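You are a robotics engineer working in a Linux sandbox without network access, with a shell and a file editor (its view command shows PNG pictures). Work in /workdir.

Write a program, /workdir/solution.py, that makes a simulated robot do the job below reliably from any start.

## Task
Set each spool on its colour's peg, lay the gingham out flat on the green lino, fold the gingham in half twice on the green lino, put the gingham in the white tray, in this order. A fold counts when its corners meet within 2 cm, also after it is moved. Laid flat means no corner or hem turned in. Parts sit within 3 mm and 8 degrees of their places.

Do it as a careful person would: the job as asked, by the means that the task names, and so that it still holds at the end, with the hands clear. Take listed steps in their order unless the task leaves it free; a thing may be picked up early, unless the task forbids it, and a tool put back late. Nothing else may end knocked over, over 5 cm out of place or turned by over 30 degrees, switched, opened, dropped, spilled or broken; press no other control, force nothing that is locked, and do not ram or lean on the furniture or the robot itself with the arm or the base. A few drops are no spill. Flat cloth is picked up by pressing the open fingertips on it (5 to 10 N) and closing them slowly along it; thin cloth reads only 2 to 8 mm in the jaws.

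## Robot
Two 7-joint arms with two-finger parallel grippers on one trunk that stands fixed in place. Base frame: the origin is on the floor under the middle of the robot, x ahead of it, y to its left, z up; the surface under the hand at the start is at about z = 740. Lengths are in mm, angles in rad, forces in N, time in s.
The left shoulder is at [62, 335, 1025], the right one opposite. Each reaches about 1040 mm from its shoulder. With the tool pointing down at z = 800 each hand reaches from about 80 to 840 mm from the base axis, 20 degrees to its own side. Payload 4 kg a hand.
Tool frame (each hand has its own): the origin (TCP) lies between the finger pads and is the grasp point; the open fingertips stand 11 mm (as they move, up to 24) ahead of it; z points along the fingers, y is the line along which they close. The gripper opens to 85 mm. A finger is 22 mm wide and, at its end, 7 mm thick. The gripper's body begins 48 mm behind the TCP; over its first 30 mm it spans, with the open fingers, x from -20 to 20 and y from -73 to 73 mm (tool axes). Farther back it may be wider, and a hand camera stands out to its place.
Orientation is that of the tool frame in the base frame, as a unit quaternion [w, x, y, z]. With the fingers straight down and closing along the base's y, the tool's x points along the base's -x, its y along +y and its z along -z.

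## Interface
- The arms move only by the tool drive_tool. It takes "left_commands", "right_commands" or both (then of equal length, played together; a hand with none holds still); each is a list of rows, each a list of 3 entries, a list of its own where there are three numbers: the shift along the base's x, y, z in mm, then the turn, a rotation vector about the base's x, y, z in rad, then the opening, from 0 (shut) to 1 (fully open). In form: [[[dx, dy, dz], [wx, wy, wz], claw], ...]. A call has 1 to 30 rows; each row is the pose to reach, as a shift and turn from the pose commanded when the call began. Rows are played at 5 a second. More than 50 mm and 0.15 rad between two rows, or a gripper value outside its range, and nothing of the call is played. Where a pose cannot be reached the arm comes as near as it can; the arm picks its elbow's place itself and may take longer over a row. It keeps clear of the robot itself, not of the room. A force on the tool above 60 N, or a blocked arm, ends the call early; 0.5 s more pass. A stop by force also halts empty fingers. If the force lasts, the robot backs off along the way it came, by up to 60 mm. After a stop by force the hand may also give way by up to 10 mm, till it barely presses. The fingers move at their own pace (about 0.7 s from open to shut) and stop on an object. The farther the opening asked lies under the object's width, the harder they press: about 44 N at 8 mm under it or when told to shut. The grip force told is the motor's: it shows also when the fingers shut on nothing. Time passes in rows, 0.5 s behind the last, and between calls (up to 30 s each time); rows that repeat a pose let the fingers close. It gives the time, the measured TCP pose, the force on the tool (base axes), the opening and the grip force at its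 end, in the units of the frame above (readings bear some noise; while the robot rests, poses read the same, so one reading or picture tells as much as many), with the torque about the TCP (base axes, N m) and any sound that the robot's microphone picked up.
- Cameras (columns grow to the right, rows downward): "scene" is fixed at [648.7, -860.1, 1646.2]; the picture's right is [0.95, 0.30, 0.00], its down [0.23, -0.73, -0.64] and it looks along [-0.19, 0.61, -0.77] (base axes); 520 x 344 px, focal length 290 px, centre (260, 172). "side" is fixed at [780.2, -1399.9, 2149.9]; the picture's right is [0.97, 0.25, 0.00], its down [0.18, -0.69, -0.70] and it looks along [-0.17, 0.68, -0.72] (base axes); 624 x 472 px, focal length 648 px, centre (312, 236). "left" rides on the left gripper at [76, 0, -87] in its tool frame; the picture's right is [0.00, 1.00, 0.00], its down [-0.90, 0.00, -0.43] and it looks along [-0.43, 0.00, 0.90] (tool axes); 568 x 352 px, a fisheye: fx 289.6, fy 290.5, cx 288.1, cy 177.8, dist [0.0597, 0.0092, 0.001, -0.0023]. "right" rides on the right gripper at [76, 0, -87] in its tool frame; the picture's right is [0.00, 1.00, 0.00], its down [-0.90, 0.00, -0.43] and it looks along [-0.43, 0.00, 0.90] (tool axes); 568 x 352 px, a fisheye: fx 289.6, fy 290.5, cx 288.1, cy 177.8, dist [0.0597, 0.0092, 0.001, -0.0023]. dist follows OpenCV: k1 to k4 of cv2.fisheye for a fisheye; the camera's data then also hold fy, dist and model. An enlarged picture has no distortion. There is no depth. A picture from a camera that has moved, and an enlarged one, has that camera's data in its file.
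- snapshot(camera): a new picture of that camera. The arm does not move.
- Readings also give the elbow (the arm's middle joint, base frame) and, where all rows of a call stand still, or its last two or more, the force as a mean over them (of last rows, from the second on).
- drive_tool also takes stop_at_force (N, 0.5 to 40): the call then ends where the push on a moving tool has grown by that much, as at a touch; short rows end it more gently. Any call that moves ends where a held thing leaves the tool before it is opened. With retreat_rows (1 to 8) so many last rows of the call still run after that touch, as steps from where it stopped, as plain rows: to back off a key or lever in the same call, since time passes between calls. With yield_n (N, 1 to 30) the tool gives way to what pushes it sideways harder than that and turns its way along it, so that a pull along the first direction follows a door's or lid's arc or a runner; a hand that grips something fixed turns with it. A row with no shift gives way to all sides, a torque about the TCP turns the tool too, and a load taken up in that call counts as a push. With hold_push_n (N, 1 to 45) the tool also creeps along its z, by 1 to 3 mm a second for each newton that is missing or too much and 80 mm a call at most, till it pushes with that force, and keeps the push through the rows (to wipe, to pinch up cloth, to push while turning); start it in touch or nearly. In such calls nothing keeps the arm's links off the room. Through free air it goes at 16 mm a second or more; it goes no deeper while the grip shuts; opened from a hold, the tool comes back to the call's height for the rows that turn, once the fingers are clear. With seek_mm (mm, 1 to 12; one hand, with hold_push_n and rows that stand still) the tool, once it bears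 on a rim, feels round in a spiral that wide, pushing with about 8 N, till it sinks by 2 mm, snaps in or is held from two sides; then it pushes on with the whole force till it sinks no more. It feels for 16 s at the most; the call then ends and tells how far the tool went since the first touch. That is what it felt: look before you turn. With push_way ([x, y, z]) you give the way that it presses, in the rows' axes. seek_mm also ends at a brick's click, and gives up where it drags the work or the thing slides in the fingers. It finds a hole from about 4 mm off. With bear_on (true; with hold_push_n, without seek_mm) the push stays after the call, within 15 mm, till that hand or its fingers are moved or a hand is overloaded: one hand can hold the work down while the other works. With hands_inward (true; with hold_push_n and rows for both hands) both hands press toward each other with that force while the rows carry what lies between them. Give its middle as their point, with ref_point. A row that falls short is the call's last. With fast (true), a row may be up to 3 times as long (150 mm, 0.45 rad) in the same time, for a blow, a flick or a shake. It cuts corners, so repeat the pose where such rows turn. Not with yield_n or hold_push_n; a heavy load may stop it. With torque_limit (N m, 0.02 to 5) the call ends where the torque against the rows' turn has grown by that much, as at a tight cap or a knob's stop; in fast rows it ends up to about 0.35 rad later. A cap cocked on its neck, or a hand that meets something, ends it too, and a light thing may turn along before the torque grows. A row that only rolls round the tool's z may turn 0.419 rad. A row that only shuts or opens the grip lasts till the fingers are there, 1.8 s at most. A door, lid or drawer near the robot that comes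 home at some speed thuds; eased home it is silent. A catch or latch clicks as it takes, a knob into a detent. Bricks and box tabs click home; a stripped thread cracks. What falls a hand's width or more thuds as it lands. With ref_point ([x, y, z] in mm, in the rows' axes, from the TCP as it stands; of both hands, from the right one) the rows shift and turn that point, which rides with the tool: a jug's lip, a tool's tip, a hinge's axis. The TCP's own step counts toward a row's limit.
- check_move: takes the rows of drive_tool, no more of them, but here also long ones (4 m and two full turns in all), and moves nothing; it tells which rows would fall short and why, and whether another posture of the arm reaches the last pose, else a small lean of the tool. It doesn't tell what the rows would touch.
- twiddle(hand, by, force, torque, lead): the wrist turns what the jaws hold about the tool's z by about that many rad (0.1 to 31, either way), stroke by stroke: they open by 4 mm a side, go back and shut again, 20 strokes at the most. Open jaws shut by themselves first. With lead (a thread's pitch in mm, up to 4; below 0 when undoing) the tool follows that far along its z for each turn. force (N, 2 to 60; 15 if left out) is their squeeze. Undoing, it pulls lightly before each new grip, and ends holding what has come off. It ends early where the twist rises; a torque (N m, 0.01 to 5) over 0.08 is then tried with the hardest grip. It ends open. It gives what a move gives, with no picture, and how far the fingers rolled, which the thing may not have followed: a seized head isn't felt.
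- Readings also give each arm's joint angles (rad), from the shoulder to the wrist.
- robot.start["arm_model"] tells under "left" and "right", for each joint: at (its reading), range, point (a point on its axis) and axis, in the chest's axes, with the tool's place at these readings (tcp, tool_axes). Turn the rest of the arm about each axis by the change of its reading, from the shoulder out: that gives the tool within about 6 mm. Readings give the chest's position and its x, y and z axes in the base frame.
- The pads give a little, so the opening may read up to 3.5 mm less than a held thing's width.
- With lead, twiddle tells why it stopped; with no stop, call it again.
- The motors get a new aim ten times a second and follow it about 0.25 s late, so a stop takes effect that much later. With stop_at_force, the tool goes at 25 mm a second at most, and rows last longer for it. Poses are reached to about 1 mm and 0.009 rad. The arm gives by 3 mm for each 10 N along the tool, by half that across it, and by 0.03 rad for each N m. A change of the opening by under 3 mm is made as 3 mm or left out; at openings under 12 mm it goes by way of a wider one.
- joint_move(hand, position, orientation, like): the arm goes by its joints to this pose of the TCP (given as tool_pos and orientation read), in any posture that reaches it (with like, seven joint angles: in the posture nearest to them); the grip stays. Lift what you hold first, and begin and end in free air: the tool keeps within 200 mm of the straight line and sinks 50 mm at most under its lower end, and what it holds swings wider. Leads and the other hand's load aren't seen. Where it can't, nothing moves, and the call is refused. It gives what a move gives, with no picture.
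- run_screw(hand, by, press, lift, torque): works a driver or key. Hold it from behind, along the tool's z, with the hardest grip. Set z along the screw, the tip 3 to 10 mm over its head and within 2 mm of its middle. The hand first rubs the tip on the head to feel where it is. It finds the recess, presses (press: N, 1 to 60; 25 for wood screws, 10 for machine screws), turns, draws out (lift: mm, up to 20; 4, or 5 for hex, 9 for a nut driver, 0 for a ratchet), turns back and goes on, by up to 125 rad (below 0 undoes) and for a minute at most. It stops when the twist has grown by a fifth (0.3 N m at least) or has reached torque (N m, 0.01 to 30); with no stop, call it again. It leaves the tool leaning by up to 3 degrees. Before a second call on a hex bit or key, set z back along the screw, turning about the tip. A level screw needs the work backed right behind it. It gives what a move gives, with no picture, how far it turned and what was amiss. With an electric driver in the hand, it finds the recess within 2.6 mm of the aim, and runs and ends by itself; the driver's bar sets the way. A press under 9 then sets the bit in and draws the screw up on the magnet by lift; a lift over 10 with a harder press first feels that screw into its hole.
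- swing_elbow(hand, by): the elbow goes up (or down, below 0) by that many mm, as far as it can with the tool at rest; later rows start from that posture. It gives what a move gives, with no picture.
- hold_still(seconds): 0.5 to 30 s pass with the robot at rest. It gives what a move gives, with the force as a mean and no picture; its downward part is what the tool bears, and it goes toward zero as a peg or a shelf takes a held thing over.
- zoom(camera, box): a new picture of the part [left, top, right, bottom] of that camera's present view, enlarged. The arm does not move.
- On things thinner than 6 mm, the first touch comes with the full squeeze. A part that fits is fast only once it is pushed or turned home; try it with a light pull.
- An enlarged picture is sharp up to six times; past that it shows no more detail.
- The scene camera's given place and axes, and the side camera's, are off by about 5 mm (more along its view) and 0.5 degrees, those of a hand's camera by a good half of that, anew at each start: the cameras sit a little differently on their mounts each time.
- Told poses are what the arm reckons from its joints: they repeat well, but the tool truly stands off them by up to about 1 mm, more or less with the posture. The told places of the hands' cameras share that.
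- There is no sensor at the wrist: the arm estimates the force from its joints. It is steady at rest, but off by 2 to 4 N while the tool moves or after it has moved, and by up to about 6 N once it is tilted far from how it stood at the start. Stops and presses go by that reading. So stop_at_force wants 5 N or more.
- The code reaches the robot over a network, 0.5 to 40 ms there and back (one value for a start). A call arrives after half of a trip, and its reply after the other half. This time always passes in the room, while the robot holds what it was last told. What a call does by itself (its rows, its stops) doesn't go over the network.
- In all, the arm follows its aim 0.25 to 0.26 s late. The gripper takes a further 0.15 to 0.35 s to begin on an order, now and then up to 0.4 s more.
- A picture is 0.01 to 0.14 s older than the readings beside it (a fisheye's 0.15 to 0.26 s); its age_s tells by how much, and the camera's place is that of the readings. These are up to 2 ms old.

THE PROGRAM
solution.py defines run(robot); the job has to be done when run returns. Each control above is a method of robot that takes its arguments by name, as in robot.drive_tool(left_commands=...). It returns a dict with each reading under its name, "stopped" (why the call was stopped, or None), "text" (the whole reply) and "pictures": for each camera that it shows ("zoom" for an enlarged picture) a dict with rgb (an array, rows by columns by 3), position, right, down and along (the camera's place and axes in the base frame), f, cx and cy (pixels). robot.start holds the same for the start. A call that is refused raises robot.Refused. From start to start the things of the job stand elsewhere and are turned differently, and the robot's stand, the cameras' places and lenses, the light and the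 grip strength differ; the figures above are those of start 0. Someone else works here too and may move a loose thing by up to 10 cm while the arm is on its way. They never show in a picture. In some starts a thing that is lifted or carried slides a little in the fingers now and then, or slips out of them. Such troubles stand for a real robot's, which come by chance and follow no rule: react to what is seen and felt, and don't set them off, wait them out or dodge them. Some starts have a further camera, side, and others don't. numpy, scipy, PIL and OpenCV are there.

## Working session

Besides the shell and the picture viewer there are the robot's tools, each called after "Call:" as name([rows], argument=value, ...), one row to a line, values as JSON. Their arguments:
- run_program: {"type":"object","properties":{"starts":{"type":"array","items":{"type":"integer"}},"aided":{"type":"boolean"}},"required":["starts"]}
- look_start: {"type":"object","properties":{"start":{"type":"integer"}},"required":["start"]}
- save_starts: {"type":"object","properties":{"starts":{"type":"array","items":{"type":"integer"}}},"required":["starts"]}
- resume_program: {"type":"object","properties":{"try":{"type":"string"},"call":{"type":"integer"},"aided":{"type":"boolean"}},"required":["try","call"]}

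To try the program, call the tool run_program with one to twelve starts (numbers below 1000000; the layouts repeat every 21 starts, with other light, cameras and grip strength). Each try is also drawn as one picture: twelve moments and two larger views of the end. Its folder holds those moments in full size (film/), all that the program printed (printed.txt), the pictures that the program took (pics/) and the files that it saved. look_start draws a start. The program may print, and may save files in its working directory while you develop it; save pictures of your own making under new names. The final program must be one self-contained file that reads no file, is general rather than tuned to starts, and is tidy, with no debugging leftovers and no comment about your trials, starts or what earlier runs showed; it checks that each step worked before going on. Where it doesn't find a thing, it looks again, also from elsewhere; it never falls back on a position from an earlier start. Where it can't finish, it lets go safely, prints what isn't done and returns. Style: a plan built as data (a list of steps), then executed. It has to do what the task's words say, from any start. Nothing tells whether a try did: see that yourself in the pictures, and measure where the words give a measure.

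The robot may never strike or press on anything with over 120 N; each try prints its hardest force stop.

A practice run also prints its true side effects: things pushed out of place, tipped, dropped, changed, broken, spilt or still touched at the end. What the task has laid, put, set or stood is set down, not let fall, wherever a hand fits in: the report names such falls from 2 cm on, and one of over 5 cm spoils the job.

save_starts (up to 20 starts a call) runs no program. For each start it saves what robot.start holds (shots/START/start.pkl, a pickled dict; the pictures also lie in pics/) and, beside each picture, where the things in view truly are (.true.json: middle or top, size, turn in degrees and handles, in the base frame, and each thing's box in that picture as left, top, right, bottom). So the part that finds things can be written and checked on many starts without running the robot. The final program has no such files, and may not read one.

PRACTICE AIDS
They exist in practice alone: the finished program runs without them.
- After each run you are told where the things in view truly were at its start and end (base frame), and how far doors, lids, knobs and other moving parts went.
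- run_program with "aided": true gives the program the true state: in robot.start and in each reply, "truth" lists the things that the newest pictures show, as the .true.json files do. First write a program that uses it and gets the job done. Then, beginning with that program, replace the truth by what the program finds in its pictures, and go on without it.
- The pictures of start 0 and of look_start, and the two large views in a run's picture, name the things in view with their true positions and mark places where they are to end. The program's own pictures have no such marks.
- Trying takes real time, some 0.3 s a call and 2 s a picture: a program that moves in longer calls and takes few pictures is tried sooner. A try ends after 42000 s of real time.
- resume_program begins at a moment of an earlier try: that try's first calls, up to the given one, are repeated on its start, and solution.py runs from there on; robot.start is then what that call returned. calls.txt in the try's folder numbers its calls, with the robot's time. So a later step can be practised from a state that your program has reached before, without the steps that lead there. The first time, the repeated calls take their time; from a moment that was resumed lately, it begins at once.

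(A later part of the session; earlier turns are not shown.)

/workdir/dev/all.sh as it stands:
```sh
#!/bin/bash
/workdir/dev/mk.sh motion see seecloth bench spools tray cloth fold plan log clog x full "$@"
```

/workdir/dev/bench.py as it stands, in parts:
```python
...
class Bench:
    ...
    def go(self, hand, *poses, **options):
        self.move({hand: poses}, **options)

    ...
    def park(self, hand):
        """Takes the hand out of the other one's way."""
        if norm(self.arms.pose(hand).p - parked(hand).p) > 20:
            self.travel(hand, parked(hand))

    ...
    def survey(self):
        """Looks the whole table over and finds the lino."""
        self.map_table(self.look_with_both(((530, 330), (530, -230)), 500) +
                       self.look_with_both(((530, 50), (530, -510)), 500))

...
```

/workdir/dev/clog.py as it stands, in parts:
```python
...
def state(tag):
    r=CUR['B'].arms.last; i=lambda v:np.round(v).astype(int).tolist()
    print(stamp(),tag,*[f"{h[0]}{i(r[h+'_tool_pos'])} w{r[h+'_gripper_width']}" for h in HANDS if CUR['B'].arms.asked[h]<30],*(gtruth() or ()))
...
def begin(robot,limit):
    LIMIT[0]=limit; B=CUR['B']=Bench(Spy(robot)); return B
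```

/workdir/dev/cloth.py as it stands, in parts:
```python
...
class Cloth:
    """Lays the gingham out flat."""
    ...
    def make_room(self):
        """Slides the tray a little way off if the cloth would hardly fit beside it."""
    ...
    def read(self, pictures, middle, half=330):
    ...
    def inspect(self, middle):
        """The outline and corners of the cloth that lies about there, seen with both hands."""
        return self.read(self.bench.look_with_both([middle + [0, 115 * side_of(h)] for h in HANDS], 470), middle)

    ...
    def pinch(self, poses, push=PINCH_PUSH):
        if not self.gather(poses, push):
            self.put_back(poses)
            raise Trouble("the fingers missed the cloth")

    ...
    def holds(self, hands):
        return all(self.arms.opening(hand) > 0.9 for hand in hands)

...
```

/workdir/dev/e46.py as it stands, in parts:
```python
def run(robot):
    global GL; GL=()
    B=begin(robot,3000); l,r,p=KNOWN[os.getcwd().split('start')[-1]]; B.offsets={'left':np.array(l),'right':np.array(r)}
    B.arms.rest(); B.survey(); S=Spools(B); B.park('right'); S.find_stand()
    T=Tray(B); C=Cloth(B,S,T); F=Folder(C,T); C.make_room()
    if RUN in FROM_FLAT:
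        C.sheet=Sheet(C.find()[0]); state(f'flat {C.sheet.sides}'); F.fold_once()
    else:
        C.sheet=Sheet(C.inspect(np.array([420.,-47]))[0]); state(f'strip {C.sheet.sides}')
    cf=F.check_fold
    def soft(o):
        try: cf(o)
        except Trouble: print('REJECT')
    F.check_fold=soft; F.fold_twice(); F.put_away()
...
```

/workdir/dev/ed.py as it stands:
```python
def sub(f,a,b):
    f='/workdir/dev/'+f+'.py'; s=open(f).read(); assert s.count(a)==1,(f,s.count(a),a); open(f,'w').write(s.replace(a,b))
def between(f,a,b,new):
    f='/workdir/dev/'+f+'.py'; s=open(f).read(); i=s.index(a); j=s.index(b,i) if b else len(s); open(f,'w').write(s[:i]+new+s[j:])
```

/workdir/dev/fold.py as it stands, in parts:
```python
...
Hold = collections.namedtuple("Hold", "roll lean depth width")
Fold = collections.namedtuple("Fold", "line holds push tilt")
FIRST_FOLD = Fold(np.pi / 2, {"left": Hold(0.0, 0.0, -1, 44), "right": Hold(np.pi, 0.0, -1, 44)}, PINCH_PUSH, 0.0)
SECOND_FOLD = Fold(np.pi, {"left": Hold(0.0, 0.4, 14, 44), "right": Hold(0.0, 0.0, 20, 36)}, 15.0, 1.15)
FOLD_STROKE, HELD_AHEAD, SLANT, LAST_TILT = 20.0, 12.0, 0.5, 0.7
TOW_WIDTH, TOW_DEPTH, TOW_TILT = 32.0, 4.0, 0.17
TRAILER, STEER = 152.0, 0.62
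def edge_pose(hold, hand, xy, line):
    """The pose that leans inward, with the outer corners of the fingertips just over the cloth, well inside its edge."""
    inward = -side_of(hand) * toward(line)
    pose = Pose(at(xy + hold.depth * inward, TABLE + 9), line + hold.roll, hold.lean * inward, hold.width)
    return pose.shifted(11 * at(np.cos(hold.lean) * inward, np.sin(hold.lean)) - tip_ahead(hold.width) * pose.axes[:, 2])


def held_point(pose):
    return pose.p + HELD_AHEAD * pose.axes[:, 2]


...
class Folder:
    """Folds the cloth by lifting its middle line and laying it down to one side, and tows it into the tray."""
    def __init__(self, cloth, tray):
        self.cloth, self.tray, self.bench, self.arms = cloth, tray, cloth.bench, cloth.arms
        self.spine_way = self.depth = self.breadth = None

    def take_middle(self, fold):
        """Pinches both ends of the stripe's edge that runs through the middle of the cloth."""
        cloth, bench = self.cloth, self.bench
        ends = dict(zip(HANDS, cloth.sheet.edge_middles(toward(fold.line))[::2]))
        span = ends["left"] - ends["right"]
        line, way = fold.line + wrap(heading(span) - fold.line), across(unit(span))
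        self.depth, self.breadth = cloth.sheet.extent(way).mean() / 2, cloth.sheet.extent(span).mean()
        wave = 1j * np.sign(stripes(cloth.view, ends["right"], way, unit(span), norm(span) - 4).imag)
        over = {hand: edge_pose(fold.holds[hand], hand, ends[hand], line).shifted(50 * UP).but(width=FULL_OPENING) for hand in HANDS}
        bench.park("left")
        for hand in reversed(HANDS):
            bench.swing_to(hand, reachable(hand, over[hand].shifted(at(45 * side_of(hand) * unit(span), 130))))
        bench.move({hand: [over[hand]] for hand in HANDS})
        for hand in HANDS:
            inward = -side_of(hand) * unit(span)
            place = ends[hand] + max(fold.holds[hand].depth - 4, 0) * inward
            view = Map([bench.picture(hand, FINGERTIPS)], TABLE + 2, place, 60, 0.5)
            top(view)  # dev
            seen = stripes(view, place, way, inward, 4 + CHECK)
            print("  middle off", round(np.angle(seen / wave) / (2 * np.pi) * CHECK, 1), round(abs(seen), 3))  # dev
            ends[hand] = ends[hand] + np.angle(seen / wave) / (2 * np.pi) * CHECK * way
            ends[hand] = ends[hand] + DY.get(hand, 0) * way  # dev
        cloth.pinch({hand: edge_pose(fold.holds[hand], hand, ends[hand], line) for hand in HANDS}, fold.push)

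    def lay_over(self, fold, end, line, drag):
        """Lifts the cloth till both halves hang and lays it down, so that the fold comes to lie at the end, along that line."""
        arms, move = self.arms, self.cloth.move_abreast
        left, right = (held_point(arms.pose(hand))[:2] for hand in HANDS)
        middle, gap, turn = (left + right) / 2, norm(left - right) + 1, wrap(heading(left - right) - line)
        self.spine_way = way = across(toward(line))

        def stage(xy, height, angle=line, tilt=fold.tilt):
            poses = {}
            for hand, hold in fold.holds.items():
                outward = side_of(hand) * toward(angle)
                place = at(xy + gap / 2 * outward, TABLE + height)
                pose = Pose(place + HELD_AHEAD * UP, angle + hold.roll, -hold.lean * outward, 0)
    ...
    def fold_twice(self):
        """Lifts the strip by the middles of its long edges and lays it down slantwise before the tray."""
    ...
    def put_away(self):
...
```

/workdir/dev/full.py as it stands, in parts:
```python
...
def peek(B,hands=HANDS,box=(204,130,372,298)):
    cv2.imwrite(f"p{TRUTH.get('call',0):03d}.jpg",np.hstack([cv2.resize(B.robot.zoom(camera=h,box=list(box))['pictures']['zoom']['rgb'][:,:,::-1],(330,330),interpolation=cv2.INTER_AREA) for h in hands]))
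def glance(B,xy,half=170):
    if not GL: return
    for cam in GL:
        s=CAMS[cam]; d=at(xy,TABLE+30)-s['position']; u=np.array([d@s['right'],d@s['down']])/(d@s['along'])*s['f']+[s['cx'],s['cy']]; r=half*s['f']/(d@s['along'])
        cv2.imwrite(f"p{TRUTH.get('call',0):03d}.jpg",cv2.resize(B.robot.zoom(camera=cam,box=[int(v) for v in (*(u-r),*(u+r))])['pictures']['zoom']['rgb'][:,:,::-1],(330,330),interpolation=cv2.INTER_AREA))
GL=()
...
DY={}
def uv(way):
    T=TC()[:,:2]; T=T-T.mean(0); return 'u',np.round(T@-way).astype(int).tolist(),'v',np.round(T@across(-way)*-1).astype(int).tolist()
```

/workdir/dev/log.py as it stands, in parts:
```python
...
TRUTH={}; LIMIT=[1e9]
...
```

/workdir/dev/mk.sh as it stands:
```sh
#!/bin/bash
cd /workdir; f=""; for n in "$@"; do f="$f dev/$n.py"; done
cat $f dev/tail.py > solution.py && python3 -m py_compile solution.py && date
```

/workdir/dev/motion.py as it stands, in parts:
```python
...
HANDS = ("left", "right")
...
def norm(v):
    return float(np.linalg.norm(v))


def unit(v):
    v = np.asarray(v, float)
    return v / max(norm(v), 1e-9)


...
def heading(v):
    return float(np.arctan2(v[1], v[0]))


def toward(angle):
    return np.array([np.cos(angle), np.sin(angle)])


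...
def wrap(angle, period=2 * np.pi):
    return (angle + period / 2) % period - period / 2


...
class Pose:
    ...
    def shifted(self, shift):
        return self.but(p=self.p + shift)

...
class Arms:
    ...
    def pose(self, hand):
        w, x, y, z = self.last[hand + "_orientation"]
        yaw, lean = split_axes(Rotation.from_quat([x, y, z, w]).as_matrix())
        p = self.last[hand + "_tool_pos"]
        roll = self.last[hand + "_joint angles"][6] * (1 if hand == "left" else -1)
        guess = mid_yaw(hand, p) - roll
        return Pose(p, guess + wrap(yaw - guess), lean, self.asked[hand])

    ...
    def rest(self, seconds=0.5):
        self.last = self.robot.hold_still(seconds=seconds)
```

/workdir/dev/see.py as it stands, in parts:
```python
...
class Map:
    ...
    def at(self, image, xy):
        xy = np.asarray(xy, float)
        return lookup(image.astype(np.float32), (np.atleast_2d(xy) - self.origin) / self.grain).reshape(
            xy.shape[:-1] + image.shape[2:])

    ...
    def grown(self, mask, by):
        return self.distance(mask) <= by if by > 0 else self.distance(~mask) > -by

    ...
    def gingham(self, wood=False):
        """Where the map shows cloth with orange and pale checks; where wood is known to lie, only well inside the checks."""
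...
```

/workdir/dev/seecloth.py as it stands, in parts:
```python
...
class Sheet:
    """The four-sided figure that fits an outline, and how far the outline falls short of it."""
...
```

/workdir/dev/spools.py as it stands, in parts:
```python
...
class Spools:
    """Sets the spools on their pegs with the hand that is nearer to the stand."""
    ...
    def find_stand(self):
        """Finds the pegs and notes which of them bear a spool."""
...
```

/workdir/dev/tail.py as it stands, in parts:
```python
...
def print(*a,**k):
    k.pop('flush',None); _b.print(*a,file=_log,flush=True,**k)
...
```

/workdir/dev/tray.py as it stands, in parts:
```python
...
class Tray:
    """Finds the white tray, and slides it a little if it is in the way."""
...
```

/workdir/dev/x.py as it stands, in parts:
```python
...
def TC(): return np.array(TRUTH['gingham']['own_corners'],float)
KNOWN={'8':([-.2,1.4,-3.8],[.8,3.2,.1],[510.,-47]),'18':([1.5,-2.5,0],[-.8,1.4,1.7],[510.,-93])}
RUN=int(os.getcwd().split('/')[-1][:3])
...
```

```bash
cd /workdir && cp dev/fold.py dev/fold_v7.py && cat > /tmp/p.py <<'EOF'
exec(open('dev/ed.py').read())
sub('fold','"line holds push tilt")','"line holds push tilt ridge")')
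sub('fold','PINCH_PUSH, 0.0)','PINCH_PUSH, 0.0, 0.0)')
sub('fold','15.0, 1.15)','12.0, 1.1, 65.0)')
sub('fold','self.spine_way = self.depth = self.breadth = None','self.spine_way = self.depth = self.breadth = self.gap = None')
sub('fold','''        cloth.pinch({hand: edge_pose(fold.holds[hand], hand, ends[hand], line) for hand in HANDS}, fold.push)
''','''        poses = {hand: edge_pose(fold.holds[hand], hand, ends[hand], line) for hand in HANDS}
        self.gap = norm((held_point(poses["left"]) - held_point(poses["right"]))[:2]) + 1
        if fold.ridge:
            cloth.pinch({"left": poses.pop("left")}, fold.push)
            slack = norm(span) - np.sqrt(span @ span - fold.ridge ** 2)
            bench.go("left", self.arms.pose("left").shifted(at(-SLACK * slack * unit(span), fold.ridge - 28)), step=20)
            peek(bench, ["right"], (154, 80, 422, 348))  # dev
        cloth.pinch(poses, fold.push)
''')
sub('fold','middle, gap, turn = (left + right) / 2, norm(left - right) + 1, wrap(heading(left - right) - line)','middle, gap, turn = (left + right) / 2, self.gap, wrap(heading(left - right) - line)')
sub('fold','TOW_WIDTH, TOW_DEPTH,','SLACK = 1.0\nTOW_WIDTH, TOW_DEPTH,')
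EOF
python3 /tmp/p.py && cat > dev/e79.py <<'EOF'
def run(robot):
    global GL, SECOND_FOLD, SLACK, LAST_TILT; GL=()
    B=begin(robot,3000); l,r,p=KNOWN[os.getcwd().split('start')[-1]]; B.offsets={'left':np.array(l),'right':np.array(r)}
    P=dict(w=34,d=16,seed=65,push=12,tilt=1.1,slack=1.,wo=44,do=14,dy=0,tow=0,last=.7); P.update(VAR.get(RUN,{})); print(P)
    SECOND_FOLD=Fold(np.pi,{'left':Hold(0.,.4,P['do'],P['wo']),'right':Hold(0.,0.,P['d'],P['w'])},P['push'],P['tilt'],P['seed']); SLACK=P['slack']; DY['right']=P['dy']; LAST_TILT=P['last']
    B.arms.rest(); B.survey(); S=Spools(B); B.park('right'); S.find_stand()
    T=Tray(B); C=Cloth(B,S,T); F=Folder(C,T); C.make_room()
    C.sheet=Sheet(C.inspect(np.array([420.,-47]))[0]); state(f'strip {C.sheet.sides}')
    cf=F.check_fold
    def soft(o):
        try: cf(o)
        except Trouble: print('REJECT')
    F.check_fold=soft; F.fold_twice()
    if P['tow']: F.put_away()
VAR={198:dict(w=30,dy=2),199:dict(w=38,dy=-2)}
EOF
dev/all.sh e79; cat dev/r.sh; grep -c . runs/169_start8/calls.txt; sed -n 160,175p runs/169_start8/calls.txt | cut -c1-150; grep -n "strip\|FOLD\|pinched" runs/169_start8/log.txt | cut -c1-220
```

```text
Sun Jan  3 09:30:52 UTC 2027
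#!/bin/bash
# short logs and pictures of runs
cd /workdir; date; F=""
for r in "$@"; do echo "-- $r"; grep -E "strip|hem|pinched|hang|FOLD|TRAY|Trouble|could|Error|NOT OK" runs/${r}_start*/log.txt | cut -c1-190 | head -14
F="$F $(ls runs/${r}_start*/[vpt][0-9]*.jpg | awk -F/ '{print substr($3,2) " " $0}' | sort | cut -d' ' -f2 | head -${M:-12})"; done
python3 - $F <<'P'
import cv2,numpy as np,sys
import os; T=[]; S=int(os.environ.get("S",240))
for f in sys.argv[1:]:
    i=cv2.imread(f)
    if '/v' in f: i=i[170:-170,170:-170]
    for k in range(round(i.shape[1]/i.shape[0])): T.append(cv2.resize(i[:,k*i.shape[0]:(k+1)*i.shape[0]],(S,S),interpolation=cv2.INTER_AREA))
import os; n=int(os.environ.get("N",8)); T+=[T[0]*0]*(-len(T)%n); cv2.imwrite('view/m.png',np.vstack([np.hstack(T[i:i+n]) for i in range(0,len(T),n)]))
P
214
160 328.6 s drive_tool
161 329.9 s drive_tool
162 331.0 s drive_tool
163 332.5 s drive_tool
164 335.4 s drive_tool
165 336.4 s hold_still
166 336.5 s zoom
167 337.5 s hold_still
168 337.5 s zoom
169 341.4 s drive_tool
170 346.7 s joint_move
171 350.4 s drive_tool
172 351.8 s drive_tool
173 352.8 s hold_still
174 352.8 s zoom
175 353.8 s hold_still
7:[46 t318] pinched l[519, 119, 790] w2.4 r[513, -214, 790] w2.4 [[351, 134, 741], [343, -222, 743], [684, -231, 741], [686, 124, 746]] 0.91
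12:[58 t338] FOLD deeper [2.8 5.2] broader [-5.8  8.6] flaw 8.0 miss [5, 10, 351, 355, 358, 362] [[508, 131, 742], [512, -227, 741], [515, -231, 742], [513, 124, 747]] 0.5
16:[71 t361] pinched l[345, -51, 788] w2.0 r[489, -51, 785] w2.0 [[499, 110, 742], [512, -218, 741], [520, -210, 741], [505, 97, 748]] 0.45
22:[84 t404] FOLD deeper [62.7 24.8] broader [11.8 87.6] flaw 49.2 miss [62, 89, 121, 130, 173, 192] l[400, 480, 1070] w20.0 [[582, 34, 741], [494, 22, 741], [600, -138, 741], [567, -86, 746]] 0.33
24:[90 t412] FOLD deeper [62.3 24.5] broader [11.7 87.8] flaw 49.0 miss [62, 89, 121, 130, 173, 192] l[400, 480, 1070] w20.0 [[582, 34, 741], [494, 22, 741], [600, -138, 741], [567, -86, 746]] 0.33
27:[95 t422] pinched l[400, 480, 1070] w20.0 r[411, -114, 791] w2.0 [[582, 34, 741], [494, 22, 741], [601, -137, 741], [567, -85, 746]] 0.31
29:[105 t437] FOLD deeper [73.1 69.3] broader [-14.7  13.3] flaw 44.7 miss [38, 44, 101, 106, 114, 129] l[400, 480, 1070] w20.0 [[425, -287, 761], [398, -316, 741], [527, -310, 745], [508, -343, 749]] 0.3
```

Call:
resume_program(try="169_start8", call=168)

```text
start 8: the program ran to its end; ended at 432 s after 55 calls; force stops 0; side effects: cover fabric is still touched; picture: runs/197_start8/film.png
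truly, at the start (base frame, mm): red linen spool middle [493.0, 207.0, 769.0], turned -90.0 degrees; green linen spool middle [641.0, 231.0, 769.0], turned -14.0 degrees; blue linen spool middle [373.0, 207.0, 769.0], turned -90.0 degrees; yellow linen spool middle [433.0, 207.0, 769.0], turned -90.0 degrees; black linen spool middle [553.0, 207.0, 769.0], turned -90.0 degrees; gingham middle [778.0, 235.0, 759.0], its own corners [[781.0, 200.0, 742.0], [794.0, 108.0, 756.0], [798.0, 100.0, 763.0], [672.0, 289.0, 741.0]], 27% lying open; green lino top [590.0, -85.0, 740.0], turned -90.0 degrees; fabric tray top [476.0, -430.0, 744.0], turned -73.0 degrees; thread stand middle [493.0, 295.0, 772.0], turned -90.0 degrees; thread board middle [493.0, 255.0, 744.0], turned -90.0 degrees; white tray middle [476.0, -430.0, 755.0], turned -73.0 degrees; yellow painting t-shirt middle [766.0, -410.0, 775.0], its own corners (two of the hem, then the upper outer ends) [[847.0, -415.0, 742.0], [771.0, -433.0, 741.0], [750.0, -312.0, 741.0], [827.0, -483.0, 743.0]], the middle of its top edge [674.0, -357.0, 742.0], 17% lying open
truly, at the end (base frame, mm): red linen spool middle [493.0, 207.0, 769.0], turned -90.0 degrees; green linen spool middle [672.0, 236.0, 754.0], turned -90.0 degrees; blue linen spool middle [373.0, 207.0, 769.0], turned -90.0 degrees; yellow linen spool middle [433.0, 207.0, 769.0], turned -90.0 degrees; black linen spool middle [553.0, 207.0, 769.0], turned -90.0 degrees; gingham middle [692.0, 73.0, 850.0], its own corners [[713.0, 106.0, 741.0], [646.0, 57.0, 741.0], [739.0, -44.0, 773.0], [766.0, 13.0, 791.0]], 10% lying open; green lino top [590.0, -85.0, 740.0], turned -90.0 degrees; fabric tray top [476.0, -430.0, 744.0], turned -73.0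 degrees; thread board middle [493.0, 255.0, 744.0], turned -90.0 degrees; thread stand middle [493.0, 295.0, 772.0], turned -90.0 degrees; binding leaflet middle [982.0, 150.0, 873.0], turned -90.0 degrees; mailer leaflet middle [982.0, -320.0, 873.0], turned -90.0 degrees; yellow painting t-shirt middle [766.0, -410.0, 775.0], its own corners (two of the hem, then the upper outer ends) [[847.0, -415.0, 742.0], [771.0, -433.0, 741.0], [750.0, -312.0, 741.0], [827.0, -483.0, 743.0]], the middle of its top edge [674.0, -357.0, 742.0], 17% lying open
EXC
```

Call:
resume_program(try="169_start8", call=168)

```text
start 8: the program ran to its end; ended at 434 s after 55 calls; force stops 0; side effects: cover fabric is still touched; picture: runs/198_start8/film.png
truly, at the start (base frame, mm): red linen spool middle [493.0, 207.0, 769.0], turned -90.0 degrees; green linen spool middle [641.0, 231.0, 769.0], turned -14.0 degrees; blue linen spool middle [373.0, 207.0, 769.0], turned -90.0 degrees; yellow linen spool middle [433.0, 207.0, 769.0], turned -90.0 degrees; black linen spool middle [553.0, 207.0, 769.0], turned -90.0 degrees; gingham middle [778.0, 235.0, 759.0], its own corners [[781.0, 200.0, 742.0], [794.0, 108.0, 756.0], [798.0, 100.0, 763.0], [672.0, 289.0, 741.0]], 27% lying open; green lino top [590.0, -85.0, 740.0], turned -90.0 degrees; fabric tray top [476.0, -430.0, 744.0], turned -73.0 degrees; thread stand middle [493.0, 295.0, 772.0], turned -90.0 degrees; thread board middle [493.0, 255.0, 744.0], turned -90.0 degrees; white tray middle [476.0, -430.0, 755.0], turned -73.0 degrees; yellow painting t-shirt middle [766.0, -410.0, 775.0], its own corners (two of the hem, then the upper outer ends) [[847.0, -415.0, 742.0], [771.0, -433.0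, 741.0], [750.0, -312.0, 741.0], [827.0, -483.0, 743.0]], the middle of its top edge [674.0, -357.0, 742.0], 17% lying open
truly, at the end (base frame, mm): red linen spool middle [493.0, 207.0, 769.0], turned -90.0 degrees; green linen spool middle [672.0, 236.0, 754.0], turned -90.0 degrees; blue linen spool middle [373.0, 207.0, 769.0], turned -90.0 degrees; yellow linen spool middle [433.0, 207.0, 769.0], turned -90.0 degrees; black linen spool middle [553.0, 207.0, 769.0], turned -90.0 degrees; gingham middle [690.0, 74.0, 841.0], its own corners [[671.0, 154.0, 741.0], [596.0, 100.0, 741.0], [742.0, -38.0, 772.0], [762.0, -17.0, 787.0]], 13% lying open; green lino top [590.0, -85.0, 740.0], turned -90.0 degrees; fabric tray top [476.0, -430.0, 744.0], turned -73.0 degrees; thread board middle [493.0, 255.0, 744.0], turned -90.0 degrees; thread stand middle [493.0, 295.0, 772.0], turned -90.0 degrees; binding leaflet middle [982.0, 150.0, 873.0], turned -90.0 degrees; mailer leaflet middle [982.0, -320.0, 873.0], turned -90.0 degrees; yellow painting t-shirt middle [766.0, -410.0, 775.0], its own corners (two of the hem, then the upper outer ends) [[847.0, -415.0, 742.0], [771.0, -433.0, 741.0], [750.0, -312.0, 741.0], [827.0, -483.0, 743.0]], the middle of its top edge [674.0, -357.0, 742.0], 17% lying open
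EXC
```

Call:
resume_program(try="169_start8", call=168)

```text
start 8: the program ran to its end; ended at 437 s after 55 calls; force stops 0; side effects: cover fabric is still touched; picture: runs/199_start8/film.png
truly, at the start (base frame, mm): red linen spool middle [493.0, 207.0, 769.0], turned -90.0 degrees; green linen spool middle [641.0, 231.0, 769.0], turned -14.0 degrees; blue linen spool middle [373.0, 207.0, 769.0], turned -90.0 degrees; yellow linen spool middle [433.0, 207.0, 769.0], turned -90.0 degrees; black linen spool middle [553.0, 207.0, 769.0], turned -90.0 degrees; gingham middle [778.0, 235.0, 759.0], its own corners [[781.0, 200.0, 742.0], [794.0, 108.0, 756.0], [798.0, 100.0, 763.0], [672.0, 289.0, 741.0]], 27% lying open; green lino top [590.0, -85.0, 740.0], turned -90.0 degrees; fabric tray top [476.0, -430.0, 744.0], turned -73.0 degrees; thread stand middle [493.0, 295.0, 772.0], turned -90.0 degrees; thread board middle [493.0, 255.0, 744.0], turned -90.0 degrees; white tray middle [476.0, -430.0, 755.0], turned -73.0 degrees; yellow painting t-shirt middle [766.0, -410.0, 775.0], its own corners (two of the hem, then the upper outer ends) [[847.0, -415.0, 742.0], [771.0, -433.0, 741.0], [750.0, -312.0, 741.0], [827.0, -483.0, 743.0]], the middle of its top edge [674.0, -357.0, 742.0], 17% lying open
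truly, at the end (base frame, mm): red linen spool middle [493.0, 207.0, 769.0], turned -90.0 degrees; green linen spool middle [672.0, 236.0, 754.0], turned -90.0 degrees; blue linen spool middle [373.0, 207.0, 769.0], turned -90.0 degrees; yellow linen spool middle [433.0, 207.0, 769.0], turned -90.0 degrees; black linen spool middle [553.0, 207.0, 769.0], turned -90.0 degrees; gingham middle [684.0, 78.0, 838.0], its own corners [[630.0, 169.0, 741.0], [593.0, 68.0, 741.0], [727.0, -46.0, 774.0], [766.0, -16.0, 788.0]], 15% lying open; green lino top [590.0, -85.0, 740.0], turned -90.0 degrees; fabric tray top [476.0, -430.0, 744.0], turned -73.0 degrees; thread board middle [493.0, 255.0, 744.0], turned -90.0 degrees; thread stand middle [493.0, 295.0, 772.0], turned -90.0 degrees; binding leaflet middle [982.0, 150.0, 873.0], turned -90.0 degrees; mailer leaflet middle [982.0, -320.0, 873.0], turned -90.0 degrees; yellow painting t-shirt middle [766.0, -410.0, 775.0], its own corners (two of the hem, then the upper outer ends) [[847.0, -415.0, 742.0], [771.0, -433.0, 741.0], [750.0, -312.0, 741.0], [827.0, -483.0, 743.0]], the middle of its top edge [674.0, -357.0, 742.0], 17% lying open
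EXC
```

```bash
cd /workdir; cut -c1-260 runs/197_start8/log.txt | tail -22; grep -E "pinched|hang" runs/19[89]_start8/log.txt | cut -c1-220; S=300 N=5 M=12 dev/r.sh 197 198 199 >/dev/null
```

```text
[47 t413] pinched l[345, -50, 789] w3.6
[53 t425] pinched l[356, -50, 826] w3.2 r[493, -51, 788] w2.8
Traceback (most recent call last):
  File "solution.py", line 1869, in run
    try: _run(robot)
         ~~~~^^^^^^^
  File "solution.py", line 1859, in run
    F.check_fold=soft; F.fold_twice()
                       ~~~~~~~~~~~~^^
  File "solution.py", line 1654, in fold_twice
    near = self.lay_over(SECOND_FOLD, end, line, min(320, (cloth.far_end - 45 - end[0]) / np.cos(SLANT)))
  File "solution.py", line 1614, in lay_over
    state(f"hang {uv(way)}"); glance(self.bench, start)  # dev
                  ~~^^^^^
  File "solution.py", line 1846, in uv
    T=TC()[:,:2]; T=T-T.mean(0); return 'u',np.round(T@-way).astype(int).tolist(),'v',np.round(T@across(-way)*-1).astype(int).tolist()
      ~~^^
  File "solution.py", line 1805, in TC
    def TC(): return np.array(TRUTH['gingham']['own_corners'],float)
                              ~~~~~^^^^^^^^^^^
KeyError: 'gingham'

runs/198_start8/log.txt:[47 t416] pinched l[345, -51, 789] w3.2
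runs/198_start8/log.txt:[53 t427] pinched l[356, -51, 826] w3.2 r[494, -52, 786] w2.4
runs/198_start8/log.txt:    state(f"hang {uv(way)}"); glance(self.bench, start)  # dev
runs/199_start8/log.txt:[47 t419] pinched l[345, -50, 789] w2.8
runs/199_start8/log.txt:[53 t430] pinched l[356, -51, 826] w2.8 r[494, -48, 787] w2.8
runs/199_start8/log.txt:    state(f"hang {uv(way)}"); glance(self.bench, start)  # dev
```

View /workdir/view/m.png

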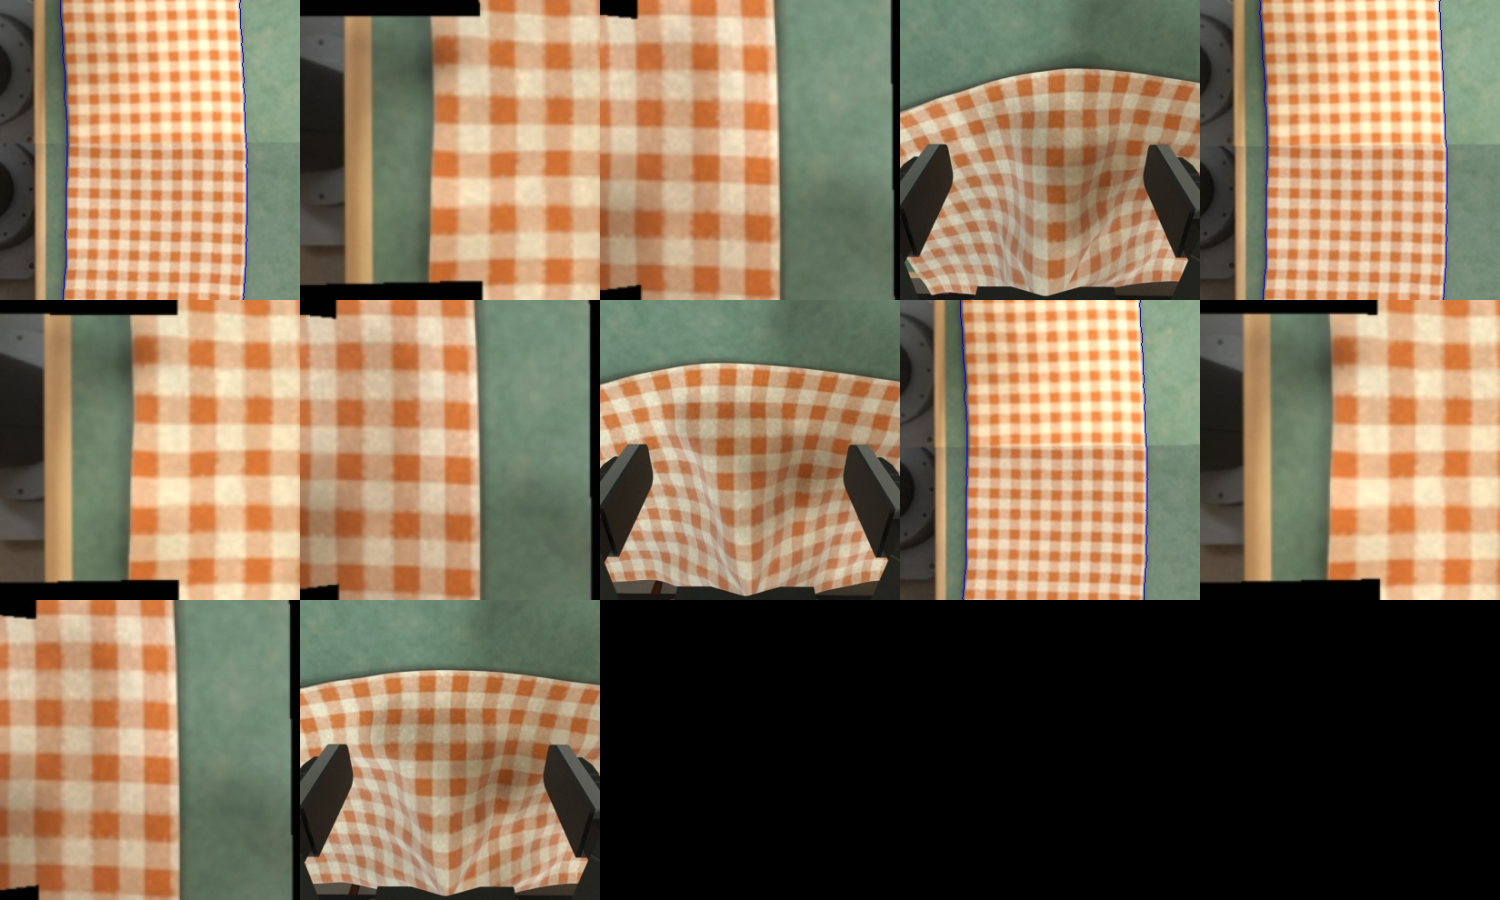

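```bash
cd /workdir && cat > /tmp/p.py <<'EOF'
exec(open('dev/ed.py').read())
sub('fold','''            peek(bench, ["right"], (154, 80, 422, 348))  # dev
''','''            poses["right"] = poses["right"].shifted(at((1 - SLACK) * slack * unit(span), 0))
            peek(bench, ["right"], (154, 80, 422, 348))  # dev
''')
sub('full',"def uv(way):\n","def uv(way):\n    if 'gingham' not in TRUTH: return ''\n")
sub('fold','''        state(f"hang {uv(way)}"); glance(self.bench, start)  # dev
''','''        state(f"hang {uv(way)}"); glance(self.bench, start); stop_if_dropped()  # dev
''')
EOF
python3 /tmp/p.py && cat >> dev/full.py <<'EOF'
STOPDROP=[0]
def stop_if_dropped():
    if STOPDROP[0] and 'gingham' in TRUTH and (STOPDROP[0]>1 or np.ptp(TC()[:,2])>28): raise SystemExit
EOF
cat > dev/e79.py <<'EOF'
def run(robot):
    global GL, SECOND_FOLD, SLACK, LAST_TILT; GL=()
    B=begin(robot,3000); l,r,p=KNOWN[os.getcwd().split('start')[-1]]; B.offsets={'left':np.array(l),'right':np.array(r)}
    P=dict(w=40,d=16,seed=90,push=12,tilt=1.1,slack=0.,wo=44,do=14,dy=0,tow=0,last=.7,stop=1); P.update(VAR.get(RUN,{})); print(P); STOPDROP[0]=P['stop']
    SECOND_FOLD=Fold(np.pi,{'left':Hold(0.,.4,P['do'],P['wo']),'right':Hold(0.,0.,P['d'],P['w'])},P['push'],P['tilt'],P['seed']); SLACK=P['slack']; DY['right']=P['dy']; LAST_TILT=P['last']
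    B.arms.rest(); T=Tray(B); C=Cloth(B,None,T); F=Folder(C,T)
    C.place,C.strip,C.near_end,C.far_end=np.array([510.,-47]),(-STRIP,175.),300.,780.; T.middle,T.way=np.array([476.,-430]),toward(np.radians(-73))
    B.survey(); C.wood=B.table.grown(B.table.grown(~B.table.lino & ~B.table.grown(B.table.gingham(),20),-3),4)
    C.sheet=Sheet(C.inspect(np.array([420.,-47]))[0]); state(f'strip {C.sheet.sides}')
    cf=F.check_fold
    def soft(o):
        try: cf(o)
        except Trouble: print('REJECT')
    F.check_fold=soft; F.fold_twice()
    if P['tow']: F.put_away()
STRIP=269.
VAR={201:dict(w=60,d=14)}
EOF
grep -E "place|tray" runs/197_start8/log.txt | cut -c1-160; dev/all.sh e79
```

```text
[25 t373] place [510. -47.] (np.float64(-269.0), np.float64(173.0)) 308.0 780.0
[29 t381] tray [ 478.2 -429.6] -73.48563387018115 None
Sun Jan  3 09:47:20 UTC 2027
```

Call:
resume_program(try="169_start8", call=168, aided=true)

```text
start 8: the program ran to its end; ended at 438 s after 48 calls; force stops 0; side effects: none; picture: runs/200_start8/film.png
truly, at the start (base frame, mm): red linen spool middle [493.0, 207.0, 769.0], turned -90.0 degrees; green linen spool middle [641.0, 231.0, 769.0], turned -14.0 degrees; blue linen spool middle [373.0, 207.0, 769.0], turned -90.0 degrees; yellow linen spool middle [433.0, 207.0, 769.0], turned -90.0 degrees; black linen spool middle [553.0, 207.0, 769.0], turned -90.0 degrees; gingham middle [778.0, 235.0, 759.0], its own corners [[781.0, 200.0, 742.0], [794.0, 108.0, 756.0], [798.0, 100.0, 763.0], [672.0, 289.0, 741.0]], 27% lying open; green lino top [590.0, -85.0, 740.0], turned -90.0 degrees; fabric tray top [476.0, -430.0, 744.0], turned -73.0 degrees; thread stand middle [493.0, 295.0, 772.0], turned -90.0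 degrees; thread board middle [493.0, 255.0, 744.0], turned -90.0 degrees; white tray middle [476.0, -430.0, 755.0], turned -73.0 degrees; yellow painting t-shirt middle [766.0, -410.0, 775.0], its own corners (two of the hem, then the upper outer ends) [[847.0, -415.0, 742.0], [771.0, -433.0, 741.0], [750.0, -312.0, 741.0], [827.0, -483.0, 743.0]], the middle of its top edge [674.0, -357.0, 742.0], 17% lying open
truly, at the end (base frame, mm): red linen spool middle [493.0, 207.0, 769.0], turned -90.0 degrees; green linen spool middle [672.0, 236.0, 754.0], turned -90.0 degrees; blue linen spool middle [373.0, 207.0, 769.0], turned -90.0 degrees; yellow linen spool middle [433.0, 207.0, 769.0], turned -90.0 degrees; black linen spool middle [553.0, 207.0, 769.0], turned -90.0 degrees; gingham middle [474.0, -103.0, 744.0], its own corners [[591.0, -154.0, 741.0], [575.0, -172.0, 742.0], [567.0, -172.0, 741.0], [571.0, -155.0, 752.0]], 26% lying open; green lino top [590.0, -85.0, 740.0], turned -90.0 degrees; fabric tray top [476.0, -430.0, 744.0], turned -73.0 degrees; thread stand middle [493.0, 295.0, 772.0], turned -90.0 degrees; thread board middle [493.0, 255.0, 744.0], turned -90.0 degrees; white tray middle [476.0, -430.0, 755.0], turned -73.0 degrees
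```

Call:
resume_program(try="169_start8", call=168, aided=true)

```text
start 8: the program ran to its end; ended at 379 s after 26 calls; force stops 0; side effects: none; picture: runs/201_start8/film.png
truly, at the start (base frame, mm): red linen spool middle [493.0, 207.0, 769.0], turned -90.0 degrees; green linen spool middle [641.0, 231.0, 769.0], turned -14.0 degrees; blue linen spool middle [373.0, 207.0, 769.0], turned -90.0 degrees; yellow linen spool middle [433.0, 207.0, 769.0], turned -90.0 degrees; black linen spool middle [553.0, 207.0, 769.0], turned -90.0 degrees; gingham middle [778.0, 235.0, 759.0], its own corners [[781.0, 200.0, 742.0], [794.0, 108.0, 756.0], [798.0, 100.0, 763.0], [672.0, 289.0, 741.0]], 27% lying open; green lino top [590.0, -85.0, 740.0], turned -90.0 degrees; fabric tray top [476.0, -430.0, 744.0], turned -73.0 degrees; thread stand middle [493.0, 295.0, 772.0], turned -90.0 degrees; thread board middle [493.0, 255.0, 744.0], turned -90.0 degrees; white tray middle [476.0, -430.0, 755.0], turned -73.0 degrees; yellow painting t-shirt middle [766.0, -410.0, 775.0], its own corners (two of the hem, then the upper outer ends) [[847.0, -415.0, 742.0], [771.0, -433.0, 741.0], [750.0, -312.0, 741.0], [827.0, -483.0, 743.0]], the middle of its top edge [674.0, -357.0, 742.0], 17% lying open
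truly, at the end (base frame, mm): red linen spool middle [493.0, 207.0, 769.0], turned -90.0 degrees; green linen spool middle [672.0, 236.0, 754.0], turned -90.0 degrees; blue linen spool middle [373.0, 207.0, 769.0], turned -90.0 degrees; yellow linen spool middle [433.0, 207.0, 769.0], turned -90.0 degrees; black linen spool middle [553.0, 207.0, 769.0], turned -90.0 degrees; gingham middle [425.0, -50.0, 743.0], its own corners [[508.0, 131.0, 742.0], [512.0, -227.0, 741.0], [515.0, -231.0, 742.0], [513.0, 124.0, 747.0]], 50% lying open; green lino top [590.0, -85.0, 740.0], turned -90.0 degrees; fabric tray top [476.0, -430.0, 744.0], turned -73.0 degrees; thread board middle [493.0, 255.0, 744.0], turned -90.0 degrees; thread stand middle [493.0, 295.0, 772.0], turned -90.0 degrees; white tray middle [476.0, -430.0, 755.0], turned -73.0 degrees
EXC
```

```bash
cd /workdir; grep -E "pinched|hang|laid|left|FOLD" runs/200_start8/log.txt | cut -c1-230; tail -8 runs/201_start8/log.txt | cut -c1-200; S=300 N=5 M=12 dev/r.sh 200 >/dev/null
```

```text
[29 t388] pinched l[344, -51, 789] w3.2 [[493, 128, 742], [497, -223, 741], [499, -226, 742], [497, 120, 749]] 0.48
[35 t396] pinched l[344, -51, 851] w3.2 r[472, -51, 789] w4.4 [[474, 92, 741], [482, -181, 741], [485, -181, 742], [478, 77, 749]] 0.35
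[37 t403] hang ('u', [5, -12, -17, 24], 'v', [2, 5, 0, -7]) l[642, 97, 948] w3.2 r[712, -34, 948] w4.0 [[766, -48, 800], [753, -59, 809], [746, -57, 808], [778, -31, 826]] 0.1
[38 t410] laid [8, 20, 21, 22, 23, 29] ('u', [17, -5, -12, 0], 'v', [-1, 7, 4, -10]) l[362, -55, 769] w3.2 r[434, -186, 771] w4.4 [[587, -158, 741], [572, -175, 742], [564, -176, 741], [568, -158, 752]] 0.24
[40 t413] left [8, 20, 21, 23, 24, 30] l[343, -64, 833] w20.4 r[415, -197, 833] w20.4 [[591, -154, 741], [575, -172, 742], [567, -172, 741], [571, -155, 752]] 0.26
[41 t415]   NOT OK {'left': (array([ 343.,  -64., 1000.]), 1.93, array([0., 0.]), array([342., -64., 948.]), 1.94, [-2.012, -0.4, -3.081, 1.751, -2.78, -0.84, 3.049])} None ['left hand out of reach, approached as far as the arm ca
[43 t418]   NOT OK {'left': (array([ 342.,  -65., 1000.]), 1.94, array([0., 0.]), array([339., -66., 980.]), 1.95, [-1.991, -0.363, -3.074, 1.695, -2.787, -0.932, 3.058])} None ['left hand out of reach, approached as far as the ar
[48 t438] FOLD deeper [ 4.6 16.2] broader [2.7 4.9] flaw 12.3 miss [8, 20, 21, 23, 24, 30] l[400, 480, 1070] w20.4 [[591, -154, 741], [575, -172, 742], [567, -172, 741], [571, -155, 752]] 0.26
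    ~~~~~~~~~~~~~~~~~~~~~~^^^^^^^
  File "solution.py", line 697, in travel_both
    self.move(paths)
    ~~~~~~~~~^^^^^^^
  File "solution.py", line 675, in move
    raise Trouble(self.arms.last["stopped"] or "a pose is out of reach")
<run_path>.Trouble: stopped in row 8 (left hand): the arm was blocked (arm near the robot's body); the commanded pose is now the measured one
```

```bash
cd /workdir && grep -E "NOT OK|untwist|ELBOW" runs/201_start8/log.txt runs/19[789]_start8/log.txt | cut -c1-420; sed -n '169,200p' runs/201_start8/calls.txt | cut -c1-100 | awk '{printf "%s:%s ", $1,$4}'; echo; sed -n '169,200p' runs/200_start8/calls.txt | cut -c1-100 | awk '{printf "%s:%s ", $1,$4}'; ls runs/201_start8 runs/201_start8/film | head -40
```

```text
runs/201_start8/log.txt:[26 t379]   NOT OK {'left': (array([345., -50., 773.]), 3.15, array([0.4, 0. ]), array([344., -51., 845.]), 3.15, [-1.497, -0.695, -2.347, 1.906, -0.271, 0.508, -0.815])} stopped in row 8 (left hand): the arm was blocked (arm near the robot's body); the commanded pose is now the measured one ['stops so far: 1', "stopped in row 8 (left hand): the arm was blocked (arm near the robot's body); the
runs/198_start8/log.txt:[53 t427]   NOT OK {'right': (array([496., -50., 795.]), 3.16, array([ 0., -0.]), array([494., -52., 786.]), 3.16, [0.419, 0.806, -0.246, 1.581, 0.251, 0.787, -0.756])} None []
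runs/199_start8/log.txt:[53 t430]   NOT OK {'right': (array([496., -47., 795.]), 3.15, array([0., 0.]), array([494., -48., 787.]), 3.15, [0.429, 0.81, -0.244, 1.571, 0.25, 0.794, -0.771])} None []
169:hold_still 170:drive_tool 171:hold_still 172:zoom 173:hold_still 174:zoom 175:drive_tool 176:hold_still 177:zoom 178:hold_still 179:zoom 180:drive_tool 181:hold_still 182:zoom 183:hold_still 184:zoom 185:drive_tool 186:joint_move 187:drive_tool 188:drive_tool 189:hold_still 190:zoom 191:hold_still 192:zoom 193:drive_tool 
169:hold_still 170:drive_tool 171:hold_still 172:zoom 173:hold_still 174:zoom 175:drive_tool 176:hold_still 177:zoom 178:hold_still 179:zoom 180:drive_tool 181:hold_still 182:zoom 183:hold_still 184:zoom 185:drive_tool 186:joint_move 187:drive_tool 188:drive_tool 189:hold_still 190:zoom 191:hold_still 192:zoom 193:drive_tool 194:drive_tool 195:drive_tool 196:drive_tool 197:drive_tool 198:zoom 199:drive_tool 200:drive_tool runs/201_start8:
calls.txt
film
film.png
log.txt
pics
printed.txt
solution.py
t023.jpg
t025.jpg
v016.jpg

runs/201_start8/film:
00_338s.png
01_338s.png
02_358s.png
03_358s.png
04_358s.png
05_358s.png
06_379s.png
07_379s.png
08_379s.png
09_379s.png
10_379s.png
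11_379s.png
```

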